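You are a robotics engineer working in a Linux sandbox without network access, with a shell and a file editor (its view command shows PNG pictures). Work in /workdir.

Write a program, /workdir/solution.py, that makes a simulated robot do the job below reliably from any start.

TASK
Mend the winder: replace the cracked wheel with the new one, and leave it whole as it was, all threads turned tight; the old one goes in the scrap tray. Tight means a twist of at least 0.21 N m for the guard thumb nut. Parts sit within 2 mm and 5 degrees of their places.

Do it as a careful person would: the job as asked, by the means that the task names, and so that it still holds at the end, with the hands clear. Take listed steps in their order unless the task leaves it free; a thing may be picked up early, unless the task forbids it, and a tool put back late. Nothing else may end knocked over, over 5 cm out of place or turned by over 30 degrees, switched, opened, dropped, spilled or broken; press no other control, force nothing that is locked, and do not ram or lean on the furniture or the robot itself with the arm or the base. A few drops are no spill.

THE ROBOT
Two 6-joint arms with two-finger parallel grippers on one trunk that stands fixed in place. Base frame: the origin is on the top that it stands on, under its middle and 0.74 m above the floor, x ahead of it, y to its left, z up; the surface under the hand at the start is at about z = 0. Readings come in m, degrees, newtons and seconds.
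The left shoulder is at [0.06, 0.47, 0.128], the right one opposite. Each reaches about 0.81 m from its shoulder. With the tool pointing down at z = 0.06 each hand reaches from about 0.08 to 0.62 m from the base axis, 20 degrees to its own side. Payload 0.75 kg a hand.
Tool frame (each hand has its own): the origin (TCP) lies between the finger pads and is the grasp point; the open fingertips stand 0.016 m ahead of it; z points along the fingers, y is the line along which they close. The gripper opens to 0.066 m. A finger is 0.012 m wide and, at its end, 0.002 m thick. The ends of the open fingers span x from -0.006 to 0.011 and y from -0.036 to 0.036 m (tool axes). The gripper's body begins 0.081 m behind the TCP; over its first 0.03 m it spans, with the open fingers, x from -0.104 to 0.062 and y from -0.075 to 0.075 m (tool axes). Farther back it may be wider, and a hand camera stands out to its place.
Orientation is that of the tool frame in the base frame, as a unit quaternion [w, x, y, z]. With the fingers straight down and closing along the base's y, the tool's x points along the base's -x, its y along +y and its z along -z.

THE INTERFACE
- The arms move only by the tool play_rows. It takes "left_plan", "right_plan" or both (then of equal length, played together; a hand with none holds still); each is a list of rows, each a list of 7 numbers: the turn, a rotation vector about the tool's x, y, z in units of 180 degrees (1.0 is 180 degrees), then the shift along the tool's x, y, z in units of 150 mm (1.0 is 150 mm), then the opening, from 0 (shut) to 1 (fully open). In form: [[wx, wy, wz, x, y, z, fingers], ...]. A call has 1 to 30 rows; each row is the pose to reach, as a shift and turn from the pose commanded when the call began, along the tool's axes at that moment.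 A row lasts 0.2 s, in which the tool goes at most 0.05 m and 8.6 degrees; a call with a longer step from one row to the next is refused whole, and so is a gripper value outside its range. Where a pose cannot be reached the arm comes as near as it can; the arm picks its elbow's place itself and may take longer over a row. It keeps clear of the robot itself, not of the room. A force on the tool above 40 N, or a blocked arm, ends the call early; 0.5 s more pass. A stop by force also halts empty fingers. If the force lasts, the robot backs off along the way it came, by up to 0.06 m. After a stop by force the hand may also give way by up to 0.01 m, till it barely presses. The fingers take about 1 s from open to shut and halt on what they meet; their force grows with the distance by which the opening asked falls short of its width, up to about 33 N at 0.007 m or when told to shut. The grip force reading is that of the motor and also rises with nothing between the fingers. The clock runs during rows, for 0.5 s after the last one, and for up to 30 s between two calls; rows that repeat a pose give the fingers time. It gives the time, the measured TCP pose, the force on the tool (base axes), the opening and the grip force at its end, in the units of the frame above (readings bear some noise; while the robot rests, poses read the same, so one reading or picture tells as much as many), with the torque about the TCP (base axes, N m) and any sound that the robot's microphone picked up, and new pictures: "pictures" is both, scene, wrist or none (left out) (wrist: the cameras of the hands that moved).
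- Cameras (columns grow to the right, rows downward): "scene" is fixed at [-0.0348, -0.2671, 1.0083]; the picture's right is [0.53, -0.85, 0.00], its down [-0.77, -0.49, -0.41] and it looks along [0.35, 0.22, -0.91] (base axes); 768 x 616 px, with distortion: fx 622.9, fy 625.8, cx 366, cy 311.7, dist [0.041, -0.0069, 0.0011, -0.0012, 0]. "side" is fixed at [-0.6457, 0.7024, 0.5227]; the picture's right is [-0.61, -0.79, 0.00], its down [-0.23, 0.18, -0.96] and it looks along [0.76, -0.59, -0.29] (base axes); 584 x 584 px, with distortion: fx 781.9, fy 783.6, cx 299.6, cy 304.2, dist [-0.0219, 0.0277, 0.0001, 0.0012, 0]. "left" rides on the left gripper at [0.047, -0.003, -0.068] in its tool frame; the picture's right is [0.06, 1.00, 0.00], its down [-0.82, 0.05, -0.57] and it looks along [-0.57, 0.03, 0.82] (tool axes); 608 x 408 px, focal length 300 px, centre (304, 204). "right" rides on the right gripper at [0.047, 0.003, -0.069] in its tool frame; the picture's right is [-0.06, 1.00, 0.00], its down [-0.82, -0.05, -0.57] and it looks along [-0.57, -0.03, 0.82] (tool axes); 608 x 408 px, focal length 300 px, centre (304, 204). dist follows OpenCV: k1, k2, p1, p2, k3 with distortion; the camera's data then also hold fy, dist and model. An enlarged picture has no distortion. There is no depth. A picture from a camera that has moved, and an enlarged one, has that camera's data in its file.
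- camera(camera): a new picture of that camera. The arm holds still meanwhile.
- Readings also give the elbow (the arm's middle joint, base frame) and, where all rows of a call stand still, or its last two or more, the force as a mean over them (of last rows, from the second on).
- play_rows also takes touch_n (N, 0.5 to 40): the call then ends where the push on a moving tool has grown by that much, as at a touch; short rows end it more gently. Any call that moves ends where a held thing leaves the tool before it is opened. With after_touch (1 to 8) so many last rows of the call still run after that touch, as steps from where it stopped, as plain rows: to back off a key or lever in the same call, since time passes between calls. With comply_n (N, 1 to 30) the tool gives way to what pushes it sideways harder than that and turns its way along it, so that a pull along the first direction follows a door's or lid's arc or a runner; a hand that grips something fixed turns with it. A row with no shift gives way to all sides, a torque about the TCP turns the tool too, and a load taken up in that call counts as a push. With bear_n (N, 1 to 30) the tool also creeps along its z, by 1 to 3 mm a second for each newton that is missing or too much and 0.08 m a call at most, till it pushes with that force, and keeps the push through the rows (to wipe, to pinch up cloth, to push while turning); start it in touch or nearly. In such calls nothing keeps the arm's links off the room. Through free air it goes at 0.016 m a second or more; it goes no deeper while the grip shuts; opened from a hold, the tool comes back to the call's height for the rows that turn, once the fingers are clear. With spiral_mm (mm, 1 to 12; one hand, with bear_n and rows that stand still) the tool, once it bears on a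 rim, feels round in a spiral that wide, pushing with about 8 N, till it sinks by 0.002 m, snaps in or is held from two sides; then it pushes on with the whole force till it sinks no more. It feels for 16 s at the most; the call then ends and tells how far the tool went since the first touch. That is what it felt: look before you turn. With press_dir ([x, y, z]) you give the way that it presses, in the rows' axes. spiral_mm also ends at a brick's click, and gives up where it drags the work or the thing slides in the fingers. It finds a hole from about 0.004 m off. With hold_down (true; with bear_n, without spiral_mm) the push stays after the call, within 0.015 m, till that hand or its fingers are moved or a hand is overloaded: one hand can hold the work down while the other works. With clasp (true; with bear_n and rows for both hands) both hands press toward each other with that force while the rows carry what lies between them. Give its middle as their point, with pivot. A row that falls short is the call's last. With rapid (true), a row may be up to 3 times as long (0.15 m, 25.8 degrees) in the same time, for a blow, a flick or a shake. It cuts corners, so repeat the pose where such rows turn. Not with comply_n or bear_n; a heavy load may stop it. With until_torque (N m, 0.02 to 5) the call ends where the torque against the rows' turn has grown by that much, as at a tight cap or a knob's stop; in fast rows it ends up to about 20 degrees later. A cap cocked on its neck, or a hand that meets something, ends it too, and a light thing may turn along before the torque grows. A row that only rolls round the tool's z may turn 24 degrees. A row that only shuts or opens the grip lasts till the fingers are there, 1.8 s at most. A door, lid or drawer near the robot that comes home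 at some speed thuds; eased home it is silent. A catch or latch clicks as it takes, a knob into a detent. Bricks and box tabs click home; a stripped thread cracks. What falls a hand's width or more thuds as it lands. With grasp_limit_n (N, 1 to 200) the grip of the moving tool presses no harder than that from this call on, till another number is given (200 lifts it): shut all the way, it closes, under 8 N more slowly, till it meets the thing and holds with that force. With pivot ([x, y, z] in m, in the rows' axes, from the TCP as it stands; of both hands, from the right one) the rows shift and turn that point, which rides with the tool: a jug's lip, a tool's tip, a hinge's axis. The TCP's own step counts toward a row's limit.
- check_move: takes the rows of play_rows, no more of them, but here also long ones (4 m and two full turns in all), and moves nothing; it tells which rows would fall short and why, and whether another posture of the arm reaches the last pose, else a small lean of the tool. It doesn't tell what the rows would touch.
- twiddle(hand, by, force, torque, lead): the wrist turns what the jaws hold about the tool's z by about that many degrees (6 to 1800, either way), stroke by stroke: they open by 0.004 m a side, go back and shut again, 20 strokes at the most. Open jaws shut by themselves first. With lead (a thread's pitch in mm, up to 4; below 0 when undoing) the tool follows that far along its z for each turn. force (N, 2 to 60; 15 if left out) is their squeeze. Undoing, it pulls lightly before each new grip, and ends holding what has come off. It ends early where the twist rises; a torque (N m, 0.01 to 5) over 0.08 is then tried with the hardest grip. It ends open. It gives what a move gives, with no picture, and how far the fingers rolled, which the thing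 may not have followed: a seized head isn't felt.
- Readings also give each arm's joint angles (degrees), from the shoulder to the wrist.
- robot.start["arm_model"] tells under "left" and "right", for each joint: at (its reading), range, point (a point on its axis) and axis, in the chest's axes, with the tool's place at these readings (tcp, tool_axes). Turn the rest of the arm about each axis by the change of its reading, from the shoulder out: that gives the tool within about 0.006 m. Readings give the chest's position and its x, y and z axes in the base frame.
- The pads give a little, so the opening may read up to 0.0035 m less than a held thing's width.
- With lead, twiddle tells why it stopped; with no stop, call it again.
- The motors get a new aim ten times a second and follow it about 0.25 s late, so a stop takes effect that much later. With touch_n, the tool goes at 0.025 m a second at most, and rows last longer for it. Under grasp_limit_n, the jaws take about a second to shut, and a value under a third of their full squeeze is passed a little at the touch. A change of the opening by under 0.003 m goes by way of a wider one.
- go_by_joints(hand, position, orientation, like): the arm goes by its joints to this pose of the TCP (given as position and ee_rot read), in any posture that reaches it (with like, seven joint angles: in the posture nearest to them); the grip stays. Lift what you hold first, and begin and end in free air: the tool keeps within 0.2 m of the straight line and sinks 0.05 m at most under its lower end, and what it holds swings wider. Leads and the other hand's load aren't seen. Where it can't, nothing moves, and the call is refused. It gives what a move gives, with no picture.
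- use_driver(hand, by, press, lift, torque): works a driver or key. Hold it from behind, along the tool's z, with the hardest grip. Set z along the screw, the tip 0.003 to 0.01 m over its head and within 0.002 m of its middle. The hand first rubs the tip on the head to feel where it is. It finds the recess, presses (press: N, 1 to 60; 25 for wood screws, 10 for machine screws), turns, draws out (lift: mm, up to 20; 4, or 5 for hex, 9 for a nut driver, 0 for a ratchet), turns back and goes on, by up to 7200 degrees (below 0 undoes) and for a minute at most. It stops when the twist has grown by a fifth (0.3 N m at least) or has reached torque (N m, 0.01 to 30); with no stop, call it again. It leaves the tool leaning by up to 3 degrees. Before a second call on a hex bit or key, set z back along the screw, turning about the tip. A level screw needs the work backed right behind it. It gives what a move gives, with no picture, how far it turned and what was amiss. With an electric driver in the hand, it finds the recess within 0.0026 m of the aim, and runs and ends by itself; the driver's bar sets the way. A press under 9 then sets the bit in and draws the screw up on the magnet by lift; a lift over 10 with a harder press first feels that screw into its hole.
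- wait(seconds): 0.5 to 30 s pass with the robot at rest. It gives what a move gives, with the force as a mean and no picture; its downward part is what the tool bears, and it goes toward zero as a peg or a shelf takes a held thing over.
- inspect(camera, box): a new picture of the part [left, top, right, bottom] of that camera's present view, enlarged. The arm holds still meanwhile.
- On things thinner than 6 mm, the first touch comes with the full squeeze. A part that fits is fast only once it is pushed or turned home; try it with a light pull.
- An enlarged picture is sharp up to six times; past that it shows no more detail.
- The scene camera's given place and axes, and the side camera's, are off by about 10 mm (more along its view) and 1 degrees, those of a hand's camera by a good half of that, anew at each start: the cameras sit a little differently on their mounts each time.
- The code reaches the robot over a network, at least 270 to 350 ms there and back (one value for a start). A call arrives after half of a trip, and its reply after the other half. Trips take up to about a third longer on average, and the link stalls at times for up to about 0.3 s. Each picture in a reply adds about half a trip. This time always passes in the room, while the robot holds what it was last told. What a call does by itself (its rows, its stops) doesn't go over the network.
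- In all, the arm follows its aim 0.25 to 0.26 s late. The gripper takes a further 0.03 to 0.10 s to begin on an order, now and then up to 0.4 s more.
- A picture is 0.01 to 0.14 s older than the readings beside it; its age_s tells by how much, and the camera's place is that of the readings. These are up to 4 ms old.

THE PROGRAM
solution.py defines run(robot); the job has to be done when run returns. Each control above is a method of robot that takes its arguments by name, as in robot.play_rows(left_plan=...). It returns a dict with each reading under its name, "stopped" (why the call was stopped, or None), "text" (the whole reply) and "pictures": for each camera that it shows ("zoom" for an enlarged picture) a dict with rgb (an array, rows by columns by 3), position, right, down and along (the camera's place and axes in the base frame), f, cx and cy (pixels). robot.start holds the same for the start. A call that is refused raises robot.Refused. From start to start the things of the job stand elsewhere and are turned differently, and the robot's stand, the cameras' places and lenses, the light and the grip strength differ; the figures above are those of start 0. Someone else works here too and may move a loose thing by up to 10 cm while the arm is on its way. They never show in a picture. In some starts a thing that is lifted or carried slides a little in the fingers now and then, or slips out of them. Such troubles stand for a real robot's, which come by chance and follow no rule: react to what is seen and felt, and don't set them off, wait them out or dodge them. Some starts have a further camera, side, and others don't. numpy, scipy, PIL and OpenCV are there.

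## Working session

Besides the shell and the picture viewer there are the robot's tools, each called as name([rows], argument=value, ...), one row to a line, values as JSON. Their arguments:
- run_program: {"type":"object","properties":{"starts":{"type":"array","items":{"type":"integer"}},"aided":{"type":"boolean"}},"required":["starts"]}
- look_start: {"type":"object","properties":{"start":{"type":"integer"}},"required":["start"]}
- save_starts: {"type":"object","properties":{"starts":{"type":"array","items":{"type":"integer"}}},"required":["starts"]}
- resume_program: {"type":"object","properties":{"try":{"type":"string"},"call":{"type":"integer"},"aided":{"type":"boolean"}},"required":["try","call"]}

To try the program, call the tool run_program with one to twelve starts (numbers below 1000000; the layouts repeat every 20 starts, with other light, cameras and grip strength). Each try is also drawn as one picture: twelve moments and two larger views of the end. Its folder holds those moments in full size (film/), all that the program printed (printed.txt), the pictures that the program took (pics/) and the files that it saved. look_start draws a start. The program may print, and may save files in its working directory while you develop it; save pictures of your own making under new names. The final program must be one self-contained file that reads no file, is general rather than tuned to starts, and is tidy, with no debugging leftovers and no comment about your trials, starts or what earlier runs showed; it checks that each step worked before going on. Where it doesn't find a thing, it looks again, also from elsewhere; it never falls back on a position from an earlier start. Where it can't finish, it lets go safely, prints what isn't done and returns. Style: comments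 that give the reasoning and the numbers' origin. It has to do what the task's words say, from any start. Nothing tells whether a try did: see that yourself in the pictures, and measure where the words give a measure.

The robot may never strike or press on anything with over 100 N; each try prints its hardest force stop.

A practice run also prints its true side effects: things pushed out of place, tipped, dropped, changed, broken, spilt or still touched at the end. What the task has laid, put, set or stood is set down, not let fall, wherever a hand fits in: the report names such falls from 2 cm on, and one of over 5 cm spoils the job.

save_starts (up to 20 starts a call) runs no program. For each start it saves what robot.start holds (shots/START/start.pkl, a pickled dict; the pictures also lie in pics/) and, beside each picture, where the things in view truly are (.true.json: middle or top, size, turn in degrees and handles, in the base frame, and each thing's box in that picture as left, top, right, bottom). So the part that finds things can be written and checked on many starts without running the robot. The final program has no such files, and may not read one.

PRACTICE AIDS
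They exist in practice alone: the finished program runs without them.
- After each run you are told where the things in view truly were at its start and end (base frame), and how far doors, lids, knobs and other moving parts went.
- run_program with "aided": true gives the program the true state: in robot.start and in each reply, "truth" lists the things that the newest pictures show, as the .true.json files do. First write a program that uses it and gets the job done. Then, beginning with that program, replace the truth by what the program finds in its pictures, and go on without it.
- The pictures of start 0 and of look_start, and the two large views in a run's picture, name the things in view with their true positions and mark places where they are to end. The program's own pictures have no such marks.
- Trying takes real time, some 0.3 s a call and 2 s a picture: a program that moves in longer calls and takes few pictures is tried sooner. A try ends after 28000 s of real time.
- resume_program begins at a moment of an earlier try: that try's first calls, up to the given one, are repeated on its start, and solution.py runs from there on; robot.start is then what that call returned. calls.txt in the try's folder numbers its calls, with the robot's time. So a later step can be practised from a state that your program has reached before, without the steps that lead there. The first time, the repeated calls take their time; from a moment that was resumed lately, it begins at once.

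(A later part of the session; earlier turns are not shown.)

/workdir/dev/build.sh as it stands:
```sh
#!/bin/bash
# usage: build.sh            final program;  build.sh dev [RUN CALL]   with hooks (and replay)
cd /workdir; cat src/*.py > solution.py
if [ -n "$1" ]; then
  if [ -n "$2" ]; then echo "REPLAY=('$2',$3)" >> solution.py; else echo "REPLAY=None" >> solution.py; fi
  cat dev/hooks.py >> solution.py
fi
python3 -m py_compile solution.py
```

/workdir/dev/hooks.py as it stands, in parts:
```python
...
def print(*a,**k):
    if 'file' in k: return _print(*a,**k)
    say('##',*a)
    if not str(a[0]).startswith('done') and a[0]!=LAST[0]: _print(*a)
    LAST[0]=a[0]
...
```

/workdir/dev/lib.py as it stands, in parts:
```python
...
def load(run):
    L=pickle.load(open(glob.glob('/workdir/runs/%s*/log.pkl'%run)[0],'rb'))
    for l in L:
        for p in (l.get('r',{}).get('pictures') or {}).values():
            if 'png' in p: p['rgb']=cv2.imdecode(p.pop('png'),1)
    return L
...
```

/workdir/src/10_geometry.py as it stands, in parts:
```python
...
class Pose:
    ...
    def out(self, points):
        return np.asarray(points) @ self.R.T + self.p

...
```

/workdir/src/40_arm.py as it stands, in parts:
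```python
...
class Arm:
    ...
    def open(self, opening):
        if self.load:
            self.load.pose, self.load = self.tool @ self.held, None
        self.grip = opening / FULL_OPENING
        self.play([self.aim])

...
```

```bash
cd /workdir && sed -n 28,275p src/60_job.py
```

```text
    def home(self, arm):
        """High over the arm's own side of the bench, out of the scene camera's way."""
        return pointing_down((0.27, 0.45 * np.sign(arm.shoulder[1]), 0.31), 0)

    def over_spindle(self, height):
        return at_height(self.bench.winder.p, height)

    def body(self):
        """Points on the hand and on what it holds."""
        arm = self.arm
        points = hand_points(arm.opening)
        return np.vstack([points, arm.held.out(arm.load.hull(0))]) if arm.load else points

    def travel(self, goal):
        """Go up, across and down, by the shortest way that leaves room."""
        arm, bench, start, body = self.arm, self.bench, self.arm.tool, self.body()
        aside = unit(np.cross(UP, goal.p - start.p))
        ways = []
        for lift in (0, 0.03, 0.06, 0.1):
            height = max(start.p[2], goal.p[2]) + lift
            for rise, fall in np.minimum([(height, height), (start.p[2] + lift, goal.p[2] + lift)], CEILING):
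                up, over = Pose(at_height(start.p, rise), start.R), Pose(at_height(goal.p, fall), goal.R)
                level = arm.line(up, over, 0.015, 7)
                for bow in (0, -0.05, 0.05, -0.12, 0.12):
                    bowed = [pose.shifted(aside * bow * np.sin(np.pi * (k + 1) / len(level)))
                             for k, pose in enumerate(level)]
                    way = arm.line(start, up, 0.015) + bowed + arm.line(over, goal, 0.015)
                    length = np.linalg.norm(np.diff([pose.p for pose in way], axis=0), axis=1).sum()
                    ways.append((length, way))
        queue = sorted((length, False, k) for k, (length, _) in enumerate(ways))
        while queue:  # a way costs at least its length, so only the short ones need rating
            cost, rated, k = queue.pop(0)
            way = [arm.within_reach(pose) for pose in ways[k][1]]
            if not rated:
                cost += 0.3 * (bench.crowding(way, body) + bench.near_wall([arm.elbow(pose) for pose in way])).sum()
                queue = sorted(queue + [(cost, True, k)])
            elif not any(arm.blocked(arm.route(*way))):
                return arm.go(*way)
        raise OutOfReach(f"there is no way for the {arm.side} arm")

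    def rise(self, height):
        """Straight up, till the TCP is about that high. Going up, it trails its aim by 0.01 m."""
        arm = self.arm
        for _ in range(3):
            if arm.tool.p[2] < height - 0.006:
                arm.go(Pose(at_height(arm.tool.p, height + 0.01), arm.tool.R), step=0.012)

    def park(self):
        if self.arm:
            self.travel(self.home(self.arm))
            self.arm = None

    def take_over(self, arm):
        if arm is not self.arm:
            self.park()
            self.arm = arm
        if not arm.calibrated:
            self.get_bearings()

    def get_bearings(self):
        """Measure where the arm's camera sits and by how much its readings are off."""
        arm, bench, winder = self.arm, self.bench, self.bench.winder
        arm.open(0.05)  # the fingers read true once they have moved
        arm.open(FULL_OPENING)
        yaw, spots = bearing(winder.R[:, 0]), patch(winder.p, 0.2, 0.008)
        for swung, height in ((0, 0.19), (-40, 0.17), (40, 0.17), (-80, 0.2), (80, 0.2), (0, 0.23)):
            place = winder.out([0, 0.02, height]) - spin(yaw + swung) @ [0.025, 0, 0]
            self.travel(pointing_down(place, yaw + swung))
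            arm.camera.balance(bench.without_leaflet(arm.look()), spots[bench.distances(spots).min(0) > 0.02])
            correction = (arm.calibrated or arm.calibrate()) and bench.correction(self.view_past_parts())
            if correction:
                return arm.correct(correction @ arm.tool)
        raise Trouble(f"the {arm.side} hand's camera doesn't make out the winder")

    def view_past_parts(self):
        arm = self.arm
        view = arm.look()
        for part in self.bench.parts:
            pose = arm.tool @ arm.held if part is arm.load else part.pose
            if pose:
                view.mask(pose.out(part.hull()))
        return view

    def sight(self):
        """Measure the tool's true pose anew, against the winder."""
        arm, winder = self.arm, self.bench.winder
        view = self.view_past_parts()
        # A lug can pass for the body's end; a freer fit gets past that, but is less exact where little shows.
        firm, free = (view.fit(winder_outline, winder, 0.002 * doubt, doubt) for doubt in (1, 3))
        found, share = free if free[1] > firm[1] + 0.1 or firm[1] <= 0.55 else firm
        if share > 0.55:
            arm.correct(winder @ found.inverse() @ arm.tool)

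    def rated(self, part, p, poses_at):
        """The tool's poses for the part at p, at every yaw, each with a cost for lack of room and for the turn."""
        arm, winder = self.arm, self.bench.winder
        at_spindle = across(p - winder.p) < 0.01
        liked = bearing(winder.R[:, 0]) + SIGHT_YAW if at_spindle else arm.heading(p) + arm.roll(arm.tool)
        sight_line = np.linspace(arm.mount.p, [part.radius, 0, 0.005], 12)
        points = np.vstack([hand_points(part.opening), sight_line])
        for swung in range(-180, 180, 10):
            tool = poses_at(liked + swung)
            crowding = self.bench.crowding([tool.shifted(UP * z) for z in (0, 0.025, HOVER)], points, part).max()
            yield crowding + abs(swung) / (200 if at_spindle else 1000), tool

    def tool_to_put(self, part, p, worst=np.inf):
        """The tool's best pose to put the held part's frame at p."""
        level = part.level(self.arm.held).inverse()
        return self.best_of(self.rated(part, p, lambda yaw: Pose(p, spin(yaw)) @ level), worst)

    def tool_to_grasp(self, part):
        """The tool's best pose to grasp the part. It leans to get at it beside something, or to turn it over."""
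        p, options = part.pose.p, []

        def tool_at(yaw):  # it leans about the middle of the pads, 0.006 m below the part's frame
            tool = self.arm.within_reach(pointing_down(p + UP * (part.bite + 0.02), yaw, lean))
            return Pose(p - UP * 0.006 - tool.R[:, 2] * (part.bite + 0.006), tool.R)

        for lean in [0] if self.bench.on_spindle(part) else [0, LEANS[0] / 2, LEANS[0]]:
            off = abs(lean - LEANS[0] * part.upside_down)
            options += [(cost + part.wrench(tool.R[:, 1]) + 0.15 * np.sqrt(off) + self.arm.snagged(tool), tool)
                        for cost, tool in self.rated(part, p, tool_at)]
        return self.best_of(options, 6)

    def best_of(self, options, worst):
        """Of these costs and poses, the cheapest pose that the arm can take."""
        arm = self.arm
        options = sorted(((cost + arm.strain(tool), tool) for cost, tool in options), key=lambda option: option[0])
        for cost, tool in options:
            low = tool.shifted(-UP * 0.008)  # the aim leads the tool
            if cost < min(options[0][0] + 1, worst) and not arm.blocked(arm.route(tool.shifted(UP * HOVER), low))[-1]:
                return tool
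        raise OutOfReach(f"there is no room for the {arm.side} hand")

    # -- finding things

    def lookouts(self):
        """Ways to look for something: with the hands out of the way, and then with each hand's camera."""
        self.park()
        yield self.bench.camera.look
        for arm in self.arms:
            if self.bench.overview:  # the bench is known, so the arm can get its bearings first
                self.take_over(arm)
                self.park()
            self.arm = arm
            for y in (0.28, 0.08):
                place = np.array([0.26, y * np.sign(arm.shoulder[1]), 0.33])  # above the leaflet's ridge
                for roll in (0, 120, -120):
                    arm.go(pointing_down(place, arm.heading(place) + roll))
                    yield arm.look
            arm.go(self.home(arm))
            self.arm = None

    def search(self, name, find):
        for look in self.lookouts():
            found = find(look)
            if found:
                return found
        raise Trouble(f"{name} can't be found")

    def survey(self):
        """Take both hands out of the scene camera's way, and see what stands where."""
        bench = self.bench
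        for arm in self.arms:
            # The hands start just in front of the leaflet's ridge: back off from it first.
            back = arm.tool.p + [-0.06, 0.1 * (self.home(arm).p[1] - arm.tool.p[1]), 0]
            arm.go(Pose(at_height(back, max(back[2], 0.29)), arm.tool.R), self.home(arm))
        bench.camera.balance(bench.camera.look(), patch((0.25, 0), 0.25, 0.01))
        self.search("the winder, the tray or the leaflet", lambda look: bench.take_stock(look()))
        stack = (self.old, self.guard, self.nut)
        for part in stack:
            part.pose = Pose(self.over_spindle(part.seated_top))
        self.park()
        bench.remember(stack)
        self.new.pose = bench.find_part(bench.camera.look, self.new)

    def see(self, part, within):
        """Look at the part from where the hand is. Tells whether it lies where it was thought to."""
        bench, expected = self.bench, part.pose
        if expected.p[2] > BODY_TOP:
            self.sight()
        found = bench.confirm(self.arm.look, part, expected)
        if not found and not isinstance(part, Tumbled):
            found = bench.find_part(self.arm.look, part)
        part.pose = found or expected
        return found and np.linalg.norm(found.p - expected.p) < within

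    def lies_flat(self, part):
        """Look whether a part that seems to have tumbled lies flat after all, as a half hidden one may."""
        pose = self.bench.confirm(self.arm.look, part, Pose(part.tumbled.pose.p + UP * part.height / 2))
        if pose and angle_between(pose.R[:, 2], UP) < ASKEW:
            part.pose, part.tumbled.pose = pose, None
        return part.pose

    # -- handling parts

    def working_point(self, p):
        """Where the TCP must be able to point straight down, to work at p."""
        return at_height(p, 0.115 if across(p - self.bench.winder.p) < 0.01 else 0.05)

    def arm_for(self, *places):
        """The arm that reaches all these places best; failing that, the first of them. After two snags they swap."""
        def rank(arm):
            slacks = [arm.slack(pointing_down(self.working_point(p), 0)) for p in places]
            reaches = [arm.reaches(self.working_point(p)) for p in places]
            ease = min(slacks) + 0.02 * (arm is self.arm) if all(reaches) else slacks[0]
            return reaches[0], -(len(arm.snags) // 2), all(reaches), ease
        return max(self.arms, key=rank)

    def locate(self, part):
        """The part as it lies, sought if need be. Once it has been handled, it may have tumbled."""
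        def find(look):
            for shape in (part, part.tumbled) if part.handled else (part,):
                shape.pose = self.bench.find_part(look, shape)
                if shape.pose:
                    return shape
        return part if part.pose else part.tumbled if part.tumbled.pose else self.search(f"the {part.name}", find)

    def pick(self, part, target):
        """Lift the part, flat or tumbled, with the arm that suits the target."""
        while self.approaches < TRIES:
            self.approaches += 1
            shape = self.locate(part)
            self.take_over(self.arm_for(shape.pose.p, target))
            if self.approaches % 4 == 0:  # an arm that keeps missing may be wrong about where it is
                self.get_bearings()
            arm, expected = self.arm, shape.pose
            arm.open(FULL_OPENING)
            self.travel(self.tool_to_grasp(shape).shifted(UP * HOVER))
            there = self.see(shape, 0.012)
            if shape is not part and self.lies_flat(part):
                continue
            if not there:
                if shape.pose is expected:
                    shape.forget()
            elif self.unscrew() if shape is self.nut and self.bench.on_spindle(shape) else self.grasp(shape):
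                return self.lift(shape)
            else:
                self.back_off(shape.pose.p[2] + HOVER)
        raise Trouble(f"the {part.name} can't be grasped")

    def grasp(self, part):
        """Lower the open fingers round the part, with a look before they pass its top and one at the end."""
        arm = self.arm
        arm.open(part.opening)
        grasp = self.tool_to_grasp(part)
        if angle_between(grasp.R[:, 0], arm.tool.R[:, 0]) > 15:
            self.travel(grasp.shifted(UP * HOVER))
```

```bash
cd /workdir && cat src/40_arm.py
```

```text
# ---------------------------------------------------------------- an arm

FULL_OPENING = 0.066
WRIST = 0.200     # behind the TCP; this and the next from robot.start["arm_model"]
STRETCH = 0.606   # shoulder to wrist with a straight elbow
ROLL_LIMIT = 155  # the last joint stops at 175 degrees either way
LEANS = (-36, 45)  # farther than this, the gripper's body would meet the bench
TRAIL = 0.018     # in free air the tool trails its aim by up to 0.012 m
BORNE = 15        # N; going down through free air, friction reads as up to 5 N


def finger_edges(opening, side):
    """Tip corner and upward direction of a finger's front and back edge, in the tool frame."""
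    flip, gap = np.array([1, side, 1]), np.array([0, opening / 2, 0])
    return ((gap + [0.0080, 0.0003, 0.0172]) * flip, flip * [0.160, 0.545, -1],
            (gap + [-0.0019, 0.0, 0.0156]) * flip, flip * [-0.366, 0.105, -1])


def fingers_outline(opening):
    stretches = []
    for side in (-1, 1):
        front, up_front, back, up_back = finger_edges(opening, side)
        for start, end, outward, count in (
                (front + 0.002 * up_front, front + 0.022 * up_front, (1, side, 0), 25),
                (back + 0.002 * up_back, back + 0.030 * up_back, (0, -side, 0), 25),
                (0.85 * front + 0.15 * back, 0.15 * front + 0.85 * back, (0, -side, 0.3), 10)):
            stretches.append((np.linspace(start, end, count), np.tile(unit(end - start), (count, 1)),
                              np.tile(outward, (count, 1)), black, but(black)))
    return lambda eye: stretches


def finger_hull(opening, side):
    """A finger is a wedge: 12 mm wide at its tip, 56 by 30 mm at its root."""
    return np.vstack([grid((-0.003, 0.009), side * (opening / 2 + np.array([-0.0005, 0.003])), 0.0175),
                      grid((-0.028, 0.028), side * (opening / 2 + np.array([0.004, 0.033])), -0.045)])


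def hand_points(opening):
    """Points on the fingers, their rail, the camera, its mount and the wrist, in the tool frame."""
    fingers = [np.linspace(*np.split(finger_hull(opening, side), 2), 8).reshape(-1, 3) for side in (-1, 1)]
    return np.vstack(fingers + [border((-0.02, 0.02), (-0.076, 0.076), -0.068),
                                grid((0.045, 0.065), (-0.012, 0.012), -0.066),
                                grid((-0.06, -0.083, -0.106), (-0.025, 0, 0.025), (-0.081, -0.125)),
                                circle(0.045, -0.14), circle(0.045, -0.2)])


def rows_short(reply):
    """The numbers of the rows that, in the robot's words, fall short."""
    found = re.search(r"(?:fall short|as far as the arm can): row ([\d, ]+)", reply["text"])
    return [int(number) for number in re.findall(r"\d+", found[1])] if found else []


class Arm:
    """One arm. Poses given to and by it are true ones, as far as its camera has shown.

    The motors' readings are off by millimetres and degrees, but by the same
    amount in the same posture. That error is measured against the winder.
    """

    def __init__(self, robot, side):
        self.robot, self.side, self.camera = robot, side, Camera(robot, side)
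        self.shoulder = np.add(robot.start["chest position"], robot.start["arm_model"][side]["point"][1])
        self.load, self.held = None, None  # the part in the fingers, and its pose in the tool frame
        self.snags = []  # the tool's poses where something has gone wrong since a part was last lifted
        self.note(robot.start)
        self.aim = self.read  # what the motors are told
        self.grip = 1.0
        self.mount = self.read.inverse() @ self.camera.lens.pose  # the camera's pose in the tool frame
        self.calibrated = False
        self.shift_error, self.turn_error = np.zeros(3), np.zeros(3)

    def note(self, reply):
        w, x, y, z = reply[self.side + "_ee_rot"]
        self.read = Pose(reply[self.side + "_position"], Rotation.from_quat([x, y, z, w]).as_matrix())
        self.opening = reply[self.side + "_opening"]
        self.force, self.moment = reply[self.side + "_force"][2], reply[self.side + "_moment"][2]

    # -- where the tool is

    def heading(self, p):
        return bearing(p - self.shoulder)

    @property
    def tool(self):
        # The turn error comes from the arm's joints, so it swings round with the arm.
        error = turn(spin(self.heading(self.read.p)) @ self.turn_error)
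        return Pose(self.read.p + self.shift_error, error @ self.read.R)

    def reading_for(self, pose):
        p = pose.p - self.shift_error
        return Pose(p, turn(spin(self.heading(p)) @ self.turn_error).T @ pose.R)

    def correct(self, true):
        """Take this as the tool's true pose at the present readings."""
        self.shift_error = true.p - self.read.p
        self.turn_error = spin(-self.heading(self.read.p)) @ rotvec_of(true.R @ self.read.R.T)

    def roll(self, pose):
        """The last joint's angle."""
        return wrap(bearing(np.cross(pose.R[:, 1], UP)) - self.heading(pose.p))

    def slack(self, pose):
        """By how much the arm could stretch farther than this pose needs."""
        return STRETCH - np.linalg.norm(self.reading_for(pose).out([0, 0, -WRIST]) - self.shoulder)

    def strain(self, pose):
        """A cost for a pose near the end of the arm's reach or of its last joint's range."""
        return 300 * max(0.01 - self.slack(pose), 0) + 10 * (abs(self.roll(pose)) > ROLL_LIMIT - 15)

    def snagged(self, pose):
        """A cost for coming at a place in much the same way as has failed before."""
        return sum(max(1.5 - 2 * np.linalg.norm(rotvec_of(snag.R.T @ pose.R)), 0)
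                   for snag in self.snags if np.linalg.norm(snag.p - pose.p) < 0.04)

    def reaches(self, p):
        """Whether the fingers can point straight down there, with the elbow still well bent."""
        return self.slack(pointing_down(p, 0)) > 0.02

    def elbow(self, pose):
        """The elbow's rear corner from above: it swings out behind the shoulder as the arm folds."""
        wrist = pose.out([0, 0, -WRIST]) - self.shoulder
        pitch = np.arctan2(wrist[2], across(wrist)) + np.arccos(min(np.linalg.norm(wrist) / STRETCH, 1))
        return self.shoulder + unit(at_height(wrist, 0)) * (STRETCH / 2 * np.cos(pitch) - 0.085)

    def within_reach(self, pose):
        """The pose, leant toward the shoulder if the wrist would be too far out."""
        reading = self.reading_for(pose)
        back, home = -reading.R[:, 2], self.shoulder - reading.p
        far = np.linalg.norm(home)
        widest = np.arccos(np.clip((far ** 2 + WRIST ** 2 - (STRETCH - 0.012) ** 2) / (2 * far * WRIST), -1, 1))
        lean = max(np.radians(angle_between(back, home)) - widest, 0)
        return Pose(pose.p, turn(unit(np.cross(back, home)) * lean) @ pose.R)

    # -- its camera

    def look(self, point=None, radius=None):
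        self.camera.lens.pose = self.tool @ self.mount
        view = self.camera.look(point, radius)
        view.pose = self.camera.lens.pose
        for side in (-1, 1):
            view.mask(self.tool.out(finger_hull(self.opening, side)))
        return view

    def calibrate(self):
        """Find where the camera sits on the hand, from how it sees the empty fingers."""
        view = self.camera.look()
        view.pose = self.mount
        fingers, share = view.fit(fingers_outline(self.opening), Pose(), 0.006, 0.6)
        if share > 0.75 and np.linalg.norm(fingers.p) < 0.025:
            self.mount = fingers.inverse() @ self.mount
            self.calibrated = True
        return self.calibrated

    # -- moving

    def plan(self, aims):
        """These aims as the rows of a call. A turn of over 180 degrees goes on the same way round."""
        rows, turned = [], np.zeros(3)
        for aim in aims:
            step = self.aim.inverse() @ aim
            short = rotvec_of(step.R) / np.pi
            turned = min(short, short - 2 * unit(short), key=lambda way: np.linalg.norm(way - turned))
            rows.append([*turned.tolist(), *(step.p / 0.15).tolist(), self.grip])
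        return {self.side + "_plan": rows}

    def blocked(self, aims):
        """For up to 30 aims along this way, the last included: whether the arm would fall short of them.

        The mast on the robot's trunk leans this way or that, and only the robot itself knows how.
        """
        aims = aims[::-int(np.ceil(len(aims) / 30))][::-1]
        short = rows_short(self.robot.check_move(**self.plan(aims)))
        return [row + 1 in short for row in range(len(aims))]

    def play(self, aims, **options):
        """Send the motors through these aims, one a row. Tells whether all rows ran."""
        for first in range(0, len(aims), 30):
            batch, lead = aims[first:first + 30], self.aim.p - self.read.p
            reply = self.robot.play_rows(**self.plan(batch), **options)
            self.note(reply)
            short = rows_short(reply)
            if short:  # the call has ended there, and the aim has gone only as far as the arm can
                self.aim = self.read.shifted(np.clip(lead, -0.006, 0.006))
            elif not reply["stopped"]:
                self.aim = batch[-1]
            elif "line" in reply["stopped"]:  # after a touch, the aim is level with the tool
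                way = unit(batch[-1].p - self.aim.p)
                self.aim = self.aim.shifted(way * ((self.read.p - self.aim.p) @ way))
            else:
                self.aim = self.read
            self.check_load()
            missing = self.read.inverse() @ batch[-1]  # sag and friction account for 0.02 m and 8 degrees
            if short and (np.linalg.norm(missing.p) > 0.025 or np.linalg.norm(rotvec_of(missing.R)) > np.radians(12)):
                raise OutOfReach(f"the {self.side} arm fell short")
            if reply["stopped"]:
                return False
        return True

    def check_load(self):
        if self.load and self.opening < self.load.widths[0] - 0.008:
            part, self.load = self.load, None
            raise Mishap(f"the {part.name} slipped out of the fingers")

    def line(self, start, end, step, degrees=8.2):
        """Poses from start to end; the tool rolls the way that its last joint allows."""
        yaw = (self.heading(end.p) + self.roll(end)) - (self.heading(start.p) + self.roll(start))
        lean = rotvec_of(spin(-yaw) @ end.R @ start.R.T)
        swept = abs(yaw) + np.degrees(np.linalg.norm(lean))
        count = int(max(np.linalg.norm(end.p - start.p) / step, swept / degrees)) + 1  # a row may turn 8.6
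        return [Pose(start.p + k * (end.p - start.p), spin(k * yaw) @ turn(k * lean) @ start.R)
                for k in np.arange(1, count + 1) / count]

    def route(self, *poses, step=0.025):
        """The aims that lead through these poses."""
        aims = [self.aim]
        for pose in poses:
            aims += self.line(aims[-1], self.reading_for(self.within_reach(pose)), step)
        return aims[1:]

    def go(self, *poses, step=0.025):
        if not self.play(self.route(*poses, step=step)):
            raise Mishap(f"the {self.side} arm met something on its way")

    def shift(self, by, step=0.006, **options):
        return self.play(self.line(self.aim, self.aim.shifted(by), step), **options)

    def nudge(self, pose):
        """Move the aim by what is still missing, which makes up for sag and friction."""
        now = self.tool
        aim = Pose(self.aim.p + pose.p - now.p, pose.R @ now.R.T @ self.aim.R)
        if not self.play(self.line(self.aim, aim, 0.006)) or across(self.aim.p - self.read.p) > TRAIL:
            raise Mishap(f"the {self.side} hand is caught on something")

    def centre(self, pose, tolerance):
        """Bring the tool over this pose. Its height stays, as reversing that upsets the rest."""
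        for _ in range(6):
            if across(self.tool.p - pose.p) < tolerance and angle_between(self.tool.R[:, 2], pose.R[:, 2]) < 1:
                break
            self.nudge(Pose(at_height(pose.p, self.tool.p[2]), pose.R))

    def lower(self, pose):
        """Go down to this pose in steps, each of which makes up for the sideways error, or till the hand is borne."""
        for _ in range(int((self.tool.p[2] - pose.p[2]) / 0.005) + 8):
            if self.tool.p[2] > pose.p[2] + 0.0012 and self.force < BORNE:
                self.nudge(Pose(at_height(pose.p, max(self.tool.p[2] - 0.006, pose.p[2])), pose.R))

    def draw_up(self, pose):
        """Go up in such steps: a finger that strays against a light part would take it along."""
        for _ in range(10):
            if self.tool.p[2] < pose.p[2]:
                self.nudge(Pose(at_height(pose.p, self.tool.p[2] + 0.005), pose.R))

    def settle(self, pose):
        """Bring the tool to this pose from above or, if it has gone too far, from below."""
        self.lower(pose.shifted(UP * 0.0005))
        for _ in range(4):
            if self.tool.p[2] < pose.p[2] - 0.002:
                self.nudge(pose)
        self.centre(pose, 0.0012)

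    def sink(self, height, force):
        """Go straight down till something bears the tool, as is expected at this height.

        Friction can feel like a touch, so an early one counts only if it comes
        again. Tells by how much the tool has stayed above the height.
        """
        for _ in range(6):
            before = self.tool.p[2]
            free = self.shift(-UP * (max(before - height, 0) + 0.016), step=0.004, touch_n=force)
            left = self.tool.p[2] - height
            if left < -0.008 or not free and (left < 0.0015 or before - self.tool.p[2] < 0.001):
                break
        return left

    def wiggle(self):
        """Bear down with about 10 N while circling and rolling a little, so that a bore finds its shaft.

        A plain push doesn't do it: the joints' friction keeps the hand from giving way sideways.
        """
        self.play([Pose(self.aim.p + spin(45 * k) @ [0.0035 * min((24 - k) / 4, 1), 0, -0.009 * min(k / 5, 1)],
                        spin(10 * np.sin(k * np.pi / 6)) @ self.aim.R) for k in range(1, 25)])

    def rolls(self, degrees):
        """The aims for a roll about the fingers' axis, anticlockwise from above."""
        count = int(abs(degrees) / 23.5) + 1  # a row that only rolls may turn 24 degrees
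        return [self.aim @ Pose(R=spin(-degrees * k / count)) for k in range(1, count + 1)]

    def roll_range(self):
        """Between which angles the last joint can turn here."""
        now, ends = self.roll(self.read), []
        for end in (-ROLL_LIMIT, ROLL_LIMIT):
            blocked = self.blocked(self.rolls(end - now))
            ends.append(now + (end - now) * max(blocked.index(True) - 1, 0) / len(blocked) if any(blocked) else end)
        return ends

    def twist(self, degrees, rise=0.0, rest=0, **options):
        """Roll and rise by that much, and then stand still for some rows."""
        aims = self.rolls(degrees)
        aims = [aim @ Pose((0, 0, -rise * (k + 1) / len(aims))) for k, aim in enumerate(aims)]
        return self.play(aims + aims[-1:] * rest, **options)

    def open(self, opening):
        if self.load:
            self.load.pose, self.load = self.tool @ self.held, None
        self.grip = opening / FULL_OPENING
        self.play([self.aim])

    def shut_on(self, part):
        """Tells whether the fingers have stopped at the part's width; the pads give 0.0035 m at most."""
        self.open(0.0)
        self.held, part.handled = self.tool.inverse() @ part.pose, True
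        return part.widths[0] - 0.005 < self.opening < part.widths[1] + 0.0005
```

```bash
cd /workdir && cat > /tmp/traymv.py <<'EOF'
import pickle,sys,glob,numpy as np
for d in sys.argv[1:]:
    L=pickle.load(open(d+'/log.pkl','rb')); last=None; out=[]
    for l in L:
        for t in l['r'].get('truth') or []:
            if t['name']=='scrap tray':
                p=np.array(t.get('centre') or t.get('top'))[:2]
                if last is None or np.linalg.norm(p-last[1])>0.0008:
                    out.append('(%s)->%d %s %s'%(last and last[0],l['n'],l.get('where'),np.round(p*1000,1)))
                last=(l['n'],p)
    print(d.split('/')[-1],*out,sep=' | ')
EOF
python3 /tmp/traymv.py runs/045_* runs/046_*
```

```text
045_start1035 | (None)->0 None [ 125. -160.]
045_start2024 | (None)->0 None [ 125. -260.]
045_start2036 | (None)->0 None [ 125. -160.]
045_start2068 | (None)->0 None [ 125. -210.]
045_start2076 | (None)->0 None [ 125. -160.]
045_start2096 | (None)->2 survey>go [ 125. -160.]
045_start2098 | (None)->0 None [ 125. -160.]
045_start2124 | (None)->0 None [ 125. -260.] | (188)->189 put_down>sink>shift [ 125. -261.]
045_start2140 | (None)->0 None [ 275. -160.]
045_start2146 | (None)->0 None [ 175. -210.] | (199)->200 scrap>put_down>open [ 175. -211.]
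045_start2148 | (None)->0 None [ 125. -210.] | (205)->206 put_down>sink>shift [ 125. -209.] | (206)->207 scrap>put_down>open [ 126. -202.]
045_start2158 | (None)->0 None [ 125. -160.]
046_start1035 | (None)->0 None [ 125. -160.]
046_start2044 | (None)->0 None [ 125. -260.] | (170)->171 put_down>sink>shift [ 125. -259.]
046_start2088 | (None)->0 None [ 125. -210.] | (197)->198 put_down>sink>shift [ 125. -209.]
046_start2096 | (None)->2 survey>go [ 125. -160.] | (205)->206 put_down>sink>shift [ 125. -159.] | (206)->207 scrap>put_down>open [ 126. -151.]
046_start2136 | (None)->0 None [ 125. -160.] | (233)->234 put_down>sink>shift [ 125. -159.] | (234)->235 scrap>put_down>open [ 125. -160.]
046_start229 | (None)->0 None [ 225. -160.]
046_start234 | (None)->0 None [ 225. -310.]
```

```bash
cd /workdir && grep -E "^ *(20[0-9]|210) [lr] " runs/046_start2096/trace.txt | cut -c1-260; echo; grep -E "^ *(20[2-9]|210) [lr] " runs/045_start2148/trace.txt | cut -c1-260; grep -n "TRAY_\|opening" src/30_things.py
```

```text
 201 r   340 put_down>travel>go 9 p -20.1 -242.8 48.1 lag -3 1 5 F 1.6 5.7 -1.7 M 0.03 o 36.9 
 202 r   342 put_down>lower>nudge 2 p -22.1 -239.3 43.9 lag -1 3 7 F 1.6 5.1 -0.5 M 0.01 o 36.9 
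 203 r   343 put_down>lower>nudge 2 p -20.5 -240.1 41.6 lag 0 3 5 F 0.5 1.3 1.1 M 0.04 o 36.9 
 204 r   344 put_down>lower>nudge 2 p -21.0 -242.1 35.2 lag -1 3 1 F -0.7 -3.2 0.7 M -0.03 o 36.9 
 205 r   345 put_down>lower>nudge 1 p -20.6 -241.4 31.9 lag -1 6 2 F -0.6 -4.6 0.6 M 0.02 o 36.9 
 206 r   347 put_down>sink>shift 7 p -19.5 -235.6 20.5 lag -1 8 2 F 0.1 2.4 2.5 M 0.03 o 36.9 stopped in row 6 (right hand): the force on the tool changed by as much as was asked; the commanded pose now lies on the row's line, as far along as t
 207 r   348 scrap>put_down>open 1 p -19.6 -236.1 20.6 lag -2 2 0 F 0.9 2.8 4.0 M 0.0 o 54.5 
 208 r   350 put_down>rise>go 5 p -20.5 -244.1 73.4 lag -2 2 0 F 0.0 0.3 -3.7 M 0.02 o 54.9 

 202 r   358 put_down>lower>nudge 2 p -17.7 -239.2 47.4 lag -2 -4 -5 F 1.2 0.6 1.8 M 0.09 o 36.4 
 203 r   360 put_down>lower>nudge 2 p -19.1 -238.8 42.8 lag -3 -4 -4 F 1.1 2.0 2.0 M 0.05 o 36.4 
 204 r   361 put_down>lower>nudge 2 p -19.0 -238.4 35.2 lag -3 -4 -6 F 1.0 0.5 2.8 M 0.02 o 36.4 
 205 r   362 put_down>lower>nudge 1 p -18.6 -238.8 31.4 lag -2 -4 -4 F 0.2 0.7 1.9 M -0.02 o 36.4 
 206 r   364 put_down>sink>shift 7 p -18.1 -237.9 19.4 lag -2 -4 -3 F -0.2 -2.0 0.8 M -0.03 o 36.4 stopped in row 6 (right hand): the force on the tool changed by as much as was asked; the commanded pose now lies on the row's line, as far along as t
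 207 r   365 scrap>put_down>open 1 p -18.1 -238.5 19.6 lag -2 -5 0 F -0.6 -2.6 4.8 M 0.0 o 54.3 
 208 r   367 put_down>rise>go 6 p -17.4 -238.1 75.0 lag -2 -5 0 F -0.7 -1.1 -3.0 M 0.02 o 54.3 
13:TRAY_X, TRAY_Y, TRAY_RIM, TRAY_WALL, TRAY_FLOOR = (-0.05, 0.05), (-0.065, 0.065), 0.025, 0.007, 0.004
45:    corners = grid(TRAY_X, TRAY_Y, TRAY_RIM - 0.001)[[0, 1, 3, 2]]
64:TRAY_MARKS = [(blue, border(TRAY_X, TRAY_Y, TRAY_RIM, -0.008)),
65:              (but(blue), border(TRAY_X, TRAY_Y, 0.015, 0.012))]
86:        self.opening = min(2 * self.radius + 0.016, FULL_OPENING)
```

```bash
cd /workdir && cat dev/drop2.py && cat dev/drop3.py | head -40 && ls runs | sed 's/_.*//' | sort -u | tail -12 && cat src/30_things.py | sed -n 66,263p
```

```text
# practice only: drop the nut on purpose again and again, to try the recovery
RNG=np.random.default_rng(int(time.time()*1e6)%2**31); ROUNDS=4
def tell(tag,part):
    JOB.bench.camera.look(); t=SPY.truth.get(TRUE[part.name]); c=mm(np.array(t['centre'])-SPY.spindle).round().astype(int)
    say('##',tag,c,t['tilt']); return '%s %s t%d%s'%(tag,c,t['tilt'],'' if t['n']>=SPY.n else ' stale')
def right_way_up(part):
    JOB.measure_load(); part.upside_down=SPY.truth.get(TRUE[part.name])['tilt']>90; LAID.append('U' if part.upside_down else 'ok'); return not part.upside_down
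def drops(self):
    part=self.nut; self.survey(); self.bring(part,self.spindle,right_way_up)
    for k in range(ROUNDS):
        arm=self.arm; a=RNG.uniform(0,360); r=RNG.choice([RNG.uniform(0,0.02),RNG.uniform(0.02,0.05)]); n0=SPY.n; LAID.clear()
        p=self.over_spindle(RNG.uniform(0.125,0.14))+spin(a)@[r,0,0]
        if not arm.reaches(self.working_point(self.spindle())): p[1]+=0.08*np.sign(arm.shoulder[1])
        self.upset=True
        with suppress(Mishap):
            self.travel(Pose(p,self.tool_to_put(part,self.over_spindle(0.11)).R)); arm.load=None
            arm.grip=(2*part.radius+0.004)/FULL_OPENING; arm.shift(spin(a)@[0.006,0,0],step=0.004)
        arm.open(FULL_OPENING); SPY.wait(seconds=2)
        line=tell('fell',part)
        if SPY.truth[TRUE[part.name]]['centre'][2]<-0.05: _print(line); return
        try: self.bring(part,self.spindle,right_way_up if k<ROUNDS-1 else self.screw_on)
        except Trouble as e: _print(line,*LAID,'FAILED',n0); raise
        _print(line,*LAID,n0,'+%d'%(SPY.n-n0))
LAID=[]
def turn_up(self,part,_l=Job.turn_up):
    _l(self,part); LAID.append(tell('laid',part).split()[-1])
Job.turn_up=turn_up
Job.steps=lambda self:[('drops',lambda: drops(self))]

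# practice only: let the guard and the wheels fall in the middle of real carries
RNG=np.random.default_rng(int(time.time()*1e6)%2**31); QUOTA={'guard':3,'cracked wheel':1,'new wheel':2,'thumb nut':0}; FELL=[]; LEFT={}
def tell(part):
    for cam in ('scene',JOB.arm.side):
        SPY.camera(camera=cam); t=SPY.truth.get(TRUE[part.name])
        if t['n']>=SPY.n: break
    c=mm(np.array(t['centre'])-SPY.spindle).round().astype(int); say('## fell',part.name,c,t['tilt'],t['yaw'])
    return '%d %s %s t%d%s'%(SPY.n,part.name.split()[0],c,t['tilt'],'' if t['n']>=SPY.n else ' stale')
def play(self,aims,_p=Arm.play,**o):
    part=self.load; w=where()
    if part and type(part) is not Tumbled and QUOTA[part.name] and len(aims)>2 and not o and (w.endswith('rise>go') or w.endswith('travel>go')):
        left=LEFT.setdefault(part.name,int(RNG.integers(4,26)))
        if left<len(aims) or left<40 and 'slip_on' in w and RNG.random()<0.5:
            k=min(left,len(aims)-1); del LEFT[part.name]; QUOTA[part.name]-=1; self.load=None
            if k>1: _p(self,aims[:k-1])
            self.grip=min((2*part.radius+0.005)/FULL_OPENING,1); _p(self,aims[max(k-1,0):k+2]); SPY.wait(seconds=1.5)
            _print(tell(part)); raise Mishap('dropped')
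        LEFT[part.name]=max(left-len(aims),1)
    return _p(self,aims,**o)
Arm.play=play
_pr=print
def print(*a,**k):
    if str(a[0]).startswith('dropped'): return say('##',*a)
    _pr(*a,**k)
_steps=Job.steps
Job.steps=lambda self:_steps(self)[:-2]
031
032
033
034
035
036
037
038
039
041
045
046
LEAFLET_MARKS = [(paper, on_leaflet(np.linspace(-0.195, 0.195, 9), (0.015, 0.12))),
                 (wood, grid(-LEAFLET_FOOT - 0.015, np.linspace(-0.2, 0.2, 12))),
                 (but(paper), on_leaflet((-0.23, 0.23), (0.01, 0.04, 0.08, 0.14, 0.2))),
                 (paper, on_leaflet((-0.195, 0.195), (0.04, 0.08, 0.14, 0.2)))]

ASKEW = 15  # degrees; a part that sits in the fingers at more of a slant is set down and gripped anew


class Part:
    """A round part of the stack. Its frame lies in the middle of its top face."""

    name = radius = height = seated_top = colour = marks = None
    insets = None  # the radii of the circles that show on its top and its bottom face
    bore = None    # how far the bore reaches down from the top face
    bite = None    # how far the frame lies beyond the TCP in a grasp
    shares = (0.45, 0.8)  # of its outline, with which it may be and surely is there; other things give up to 0.3
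    knurled = upside_down = handled = False

    def __init__(self):
        self.widths = (2 * self.radius, 2 * self.radius)  # between the fingers, at least and at most
        self.opening = min(2 * self.radius + 0.016, FULL_OPENING)
        self.pose = None  # where it was last seen or left; None while in a hand or out of sight
        self.missed = []  # where it was thought to be and couldn't be picked up
        self.rests = []   # where it has been set aside

    def forget(self):
        if self.pose:
            self.missed.append(self.pose.p)
            self.pose = None

    @cached_property
    def tumbled(self):
        return Tumbled(self)

    def hull(self, margin=0.001):
        return np.vstack([circle(self.radius + margin, z, 24) for z in (margin, -self.height)])

    def level(self, held):
        """Given how it sits in the tool frame: the frame there that is to be level when it is set down."""
        axis = held.R[:, 2]
        if angle_between(axis, -UP) > ASKEW:  # its top face comes as nearly up as the hand can lean
            lean = np.clip(np.arctan2(-axis[0], -axis[2]), *np.radians(LEANS))
            axis = -np.array([np.sin(lean), 0, np.cos(lean)])
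        return Pose(held.p, swing(-UP, axis) @ FINGERS_DOWN)

    def wrench(self, closing):
        """0 if pads that close along this line meet its band square on, 1 if on its faces, more if they twist it."""
        along = (closing @ self.pose.R[:, 2]) ** 2
        return 10 * abs(closing[2]) + along + 10 * along * (1 - along)

    def fits(self, view, guess):
        """Poses that it may have near this one, each with how well it fits. Once handled, it may lean on something."""
        start, turn_doubt = (guess, 8) if angle_between(guess.R[:, 2], UP) > ASKEW else (Pose(guess.p), 1.5)
        for doubt in (0.003, 0.006):
            pose, share = view.fit(self.outline, start, doubt, turn_doubt, snap=True)
            yield pose, share * (abs(pose.p[2] - guess.p[2]) < 2.5 * doubt)
        for yaw in range(0, 360, 60) if self.handled and not self.knurled else ():
            pose = Pose(guess.p, spin(yaw) @ turn([0, 0.5, 0]))
            for doubt in (0.02, 0.008, 0.003):
                pose, share = view.fit(self.outline, pose, doubt, 15)
            yield pose, (share - 0.15) * (pose.R[2, 2] > 0.55)  # with more freedom, anything fits better

    def make_out(self, look, guess):
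        """Its exact pose, if an enlarged picture shows its shape and size near this one."""
        view, best, (fair, sure) = look(guess.p, 2.2 * self.radius), None, self.shares
        for pose, share in self.fits(view, guess):
            if share > fair and self.recognise(view, pose):
                best, fair = pose, share
                if share > sure:
                    break
        return best

    def recognise(self, view, pose):
        """Whether what has this outline is the part."""
        return True

    def perches(self):
        """Where it may be on the spindle, in the winder's frame. A ring slides on, but a cup can hang askew."""
        aside = np.linspace(-0.02, 0.02, 11) if self.bore < self.height else 0.0
        return grid(aside, aside, np.arange(self.seated_top, SPINDLE_TIP + self.bore, 0.002))


class Nut(Part):
    name, radius, height, bore, seated_top, bite = "thumb nut", 0.015, 0.015, 0.015, 0.087, 0.0055
    colour, insets, shares, knurled = staticmethod(steel), (0.0054, 0.0054), (0.55, 0.55), True
    marks = [(steel, np.vstack([circle(0.008), circle(0.012)])), (but(steel), circle(0.0205, -0.004, 16))]

    def outline(self, eye):
        return [rim(0.0143, 0.0, steel, anything), rim(0.0054, 0.0, anything, steel, count=24)]


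class Guard(Part):
    name, radius, height, bore, seated_top, bite = "guard", 0.029, 0.026, 0.003, 0.072, -0.003
    colour, insets = staticmethod(red), (0.0045, 0.0254)
    marks = [(red, np.vstack([circle(0.021), circle(0.026)])), (but(red), circle(0.037, -0.008, 16))]

    def outline(self, eye):
        near = far_side(self.radius, eye)[0]
        return [rim(self.radius, -0.0005, red, but(red), eye, (near, 180), count=90),
                rim(self.radius, -0.0255, anything, but(red), eye, (0, near - 15), count=60)]

    def recognise(self, view, pose):
        """It is a cup, so it also shows which way up it is: the mouth's edge scores 0.7, the plain top 0."""
        self.upside_down = view.agreement(lambda eye: [rim(self.insets[1], 0.0, anything, anything)], pose)[0] > 0.3
        return True


class Wheel(Part):
    radius, height, bore, seated_top, bite = 0.0195, 0.013, 0.013, 0.0645, 0.0065
    insets = (0.0133, 0.0133)

    def __init__(self, name, tyre):
        super().__init__()
        self.name, self.tyre, self.colour = name, tyre, tyre
        self.marks = [(yellow, circle(0.009)), (tyre, circle(0.016))]

    def outline(self, eye):
        """The hub's chamfer is lit on the near side; elsewhere it is as dark as a new tyre."""
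        near = far_side(self.radius, eye)[0]
        return [rim(0.0134, 0.0, yellow, self.tyre, eye, (0, 40)),
                rim(0.0128 if self.tyre is new_tyre else 0.0133, 0.0, yellow, self.tyre, eye, (80, 180)),
                rim(self.radius, -0.0012, self.tyre, anything, eye, (near + 10, 180)),
                rim(self.radius, -0.012, self.tyre, anything, eye, (0, near - 10))]

    def recognise(self, view, pose):
        """The old tyre has gone grey: it has 0.6 to 1.4 of the picture's median brightness, the new one 0.2 to 0.6."""
        shade = view.colour_at(pose.out(circle(0.016))).max() / np.median(view.rgb[view.masked == 0].max(1))
        return 0 < shade < 0.72 if self.tyre is new_tyre else shade > 0.58 or not self.handled


class Tumbled(Part):
    """A part that stands on its rim or leans. Its frame lies in its middle, with z toward its top face."""

    bite = 0.008  # the fingertips then clear the ground
    handled = True

    def __init__(self, part):
        self.part, self.name, self.radius, self.height = part, part.name, part.radius, part.radius
        self.marks = [(part.colour, circle(0.3 * part.height, 0.7 * part.radius)),
                      (but(part.colour), circle(1.2 * part.radius + 0.005, 0, 16))]
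        super().__init__()
        self.widths = (part.height, np.hypot(part.height, 2 * part.radius))

    def hull(self, margin=0.001):
        return self.part.hull(margin) + UP * self.part.height / 2

    def topple(self):
        """Let go at a slant, it falls on the face that is down, unless its middle lies over its rim."""
        part, rise = self.part, self.pose.R[2, 2]
        if abs(rise) > part.height / np.hypot(part.height, 2 * part.radius):
            part.pose, part.upside_down, self.pose = Pose(at_height(self.pose.p, part.height)), rise < 0, None

    def outline(self, eye):
        """The face that shows, and the band. A steel face mirrors the ground, and is seen only from the front."""
        part, either, sideways = self.part, (anything, anything), np.cross(UP, eye)
        face, inset = np.copysign(part.height / 2, eye[2]), part.insets[int(eye[2] < 0)]
        circles = [rim(inset, face, *either, count=max(int(1500 * inset), 12)),
                   rim(self.radius - 0.0005, face, *either, count=60)]
        if across(eye) < (0.7 * abs(eye[2]) if part.knurled else 1.2 * self.radius):
            return circles
        ends = np.outer((face - np.sign(face) * 0.0011, np.sign(face) * 0.0011 - face), UP)  # it is chamfered
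        flanks = [flank(*ends, self.radius, side, *either, eye, 12) for side in (sideways, -sideways)]
        arcs = [rim(self.radius, z, *either, eye, (0, far_side(self.radius, eye)[0]), count=48) for z in ends[:, 2]]
        if not part.knurled:
            return flanks + (circles + arcs[1:] if abs(eye[2]) > part.height else arcs)
        ribs = [spin(bearing(eye) + angle) @ [self.radius, 0, 0] for angle in range(-50, 51, 25)]
        knurls = [flank(*(0.6 * ends + rib), 0.0, sideways, *either, eye, 5) for rib in ribs]
        return circles[:1] + flanks + arcs + knurls

    def make_out(self, look, guess):
        """Try it every way round. Only the band is sure to have its colour: the nut's faces mirror the ground."""
        view, alike = look(guess.p, 0.1), self.part.insets[0] == self.part.insets[1]

        def best(poses, shifts, count):
            found = []
            for pose in poses:
                band = rim(self.radius, 0, anything, anything, pose.into(view.pose.p), (0, 60), count=24)[0]
                colour = view.scan([(self.part.colour, band)], pose.p + shifts, pose.R)
                likely = colour >= min(0.6, colour.max())
                score = view.agreement(self.outline, pose, shifts[likely]) * colour[likely]
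                score -= 0.01 * np.linalg.norm((pose.p + shifts[likely] - guess.p) / [0.01, 0.01, 0.004], axis=1)
                score -= 0.08 * min(3 * abs(pose.R[2, 2]), 1)  # it can lean only against something
                found.append((score.max(), pose.shifted(shifts[likely][score.argmax()])))
            return sorted(found, key=lambda scored: -scored[0])[:count]

        sight = swing(UP, guess.p - view.pose.p)
        coarse, fine = np.linspace(-0.012, 0.012, 17), np.linspace(-0.001, 0.001, 5)
        found = best([Pose(guess.p, spin(yaw) @ turn([0, np.radians(tilt), 0]))
                      for yaw, tilt, _ in grid(range(0, 180 if alike else 360, 10), range(40, 141, 25))],
                     grid(coarse, coarse, 2 * coarse[::4]) @ sight.T, 5)
        shifts = grid(fine, fine, 4 * fine[::2]) @ sight.T
        for count in (3, 1):
            found = best([Pose(pose.p, spin(yaw) @ pose.R @ turn([0, np.radians(tilt), 0]))
                          for _, pose in found for yaw, tilt, _ in grid((-4, 0, 4), (-6, 0, 6))], shifts, count)
        score, pose = found[0]
        # It scores 0.4 to 0.8, but 0.3 in the shade of the hand. Which face is the top is best told by the guess.
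        if score > (0.25 if np.linalg.norm(guess.p - view.pose.p) < 0.2 else 0.35):
            return pose if pose.R[:, 2] @ guess.R[:, 2] > -0.3 else pose @ Pose(R=FINGERS_DOWN)
```

```bash
cd /workdir && dev/build.sh dev && cat dev/drop2.py >> solution.py && python3 -m py_compile solution.py
```

```text
(no output)
```

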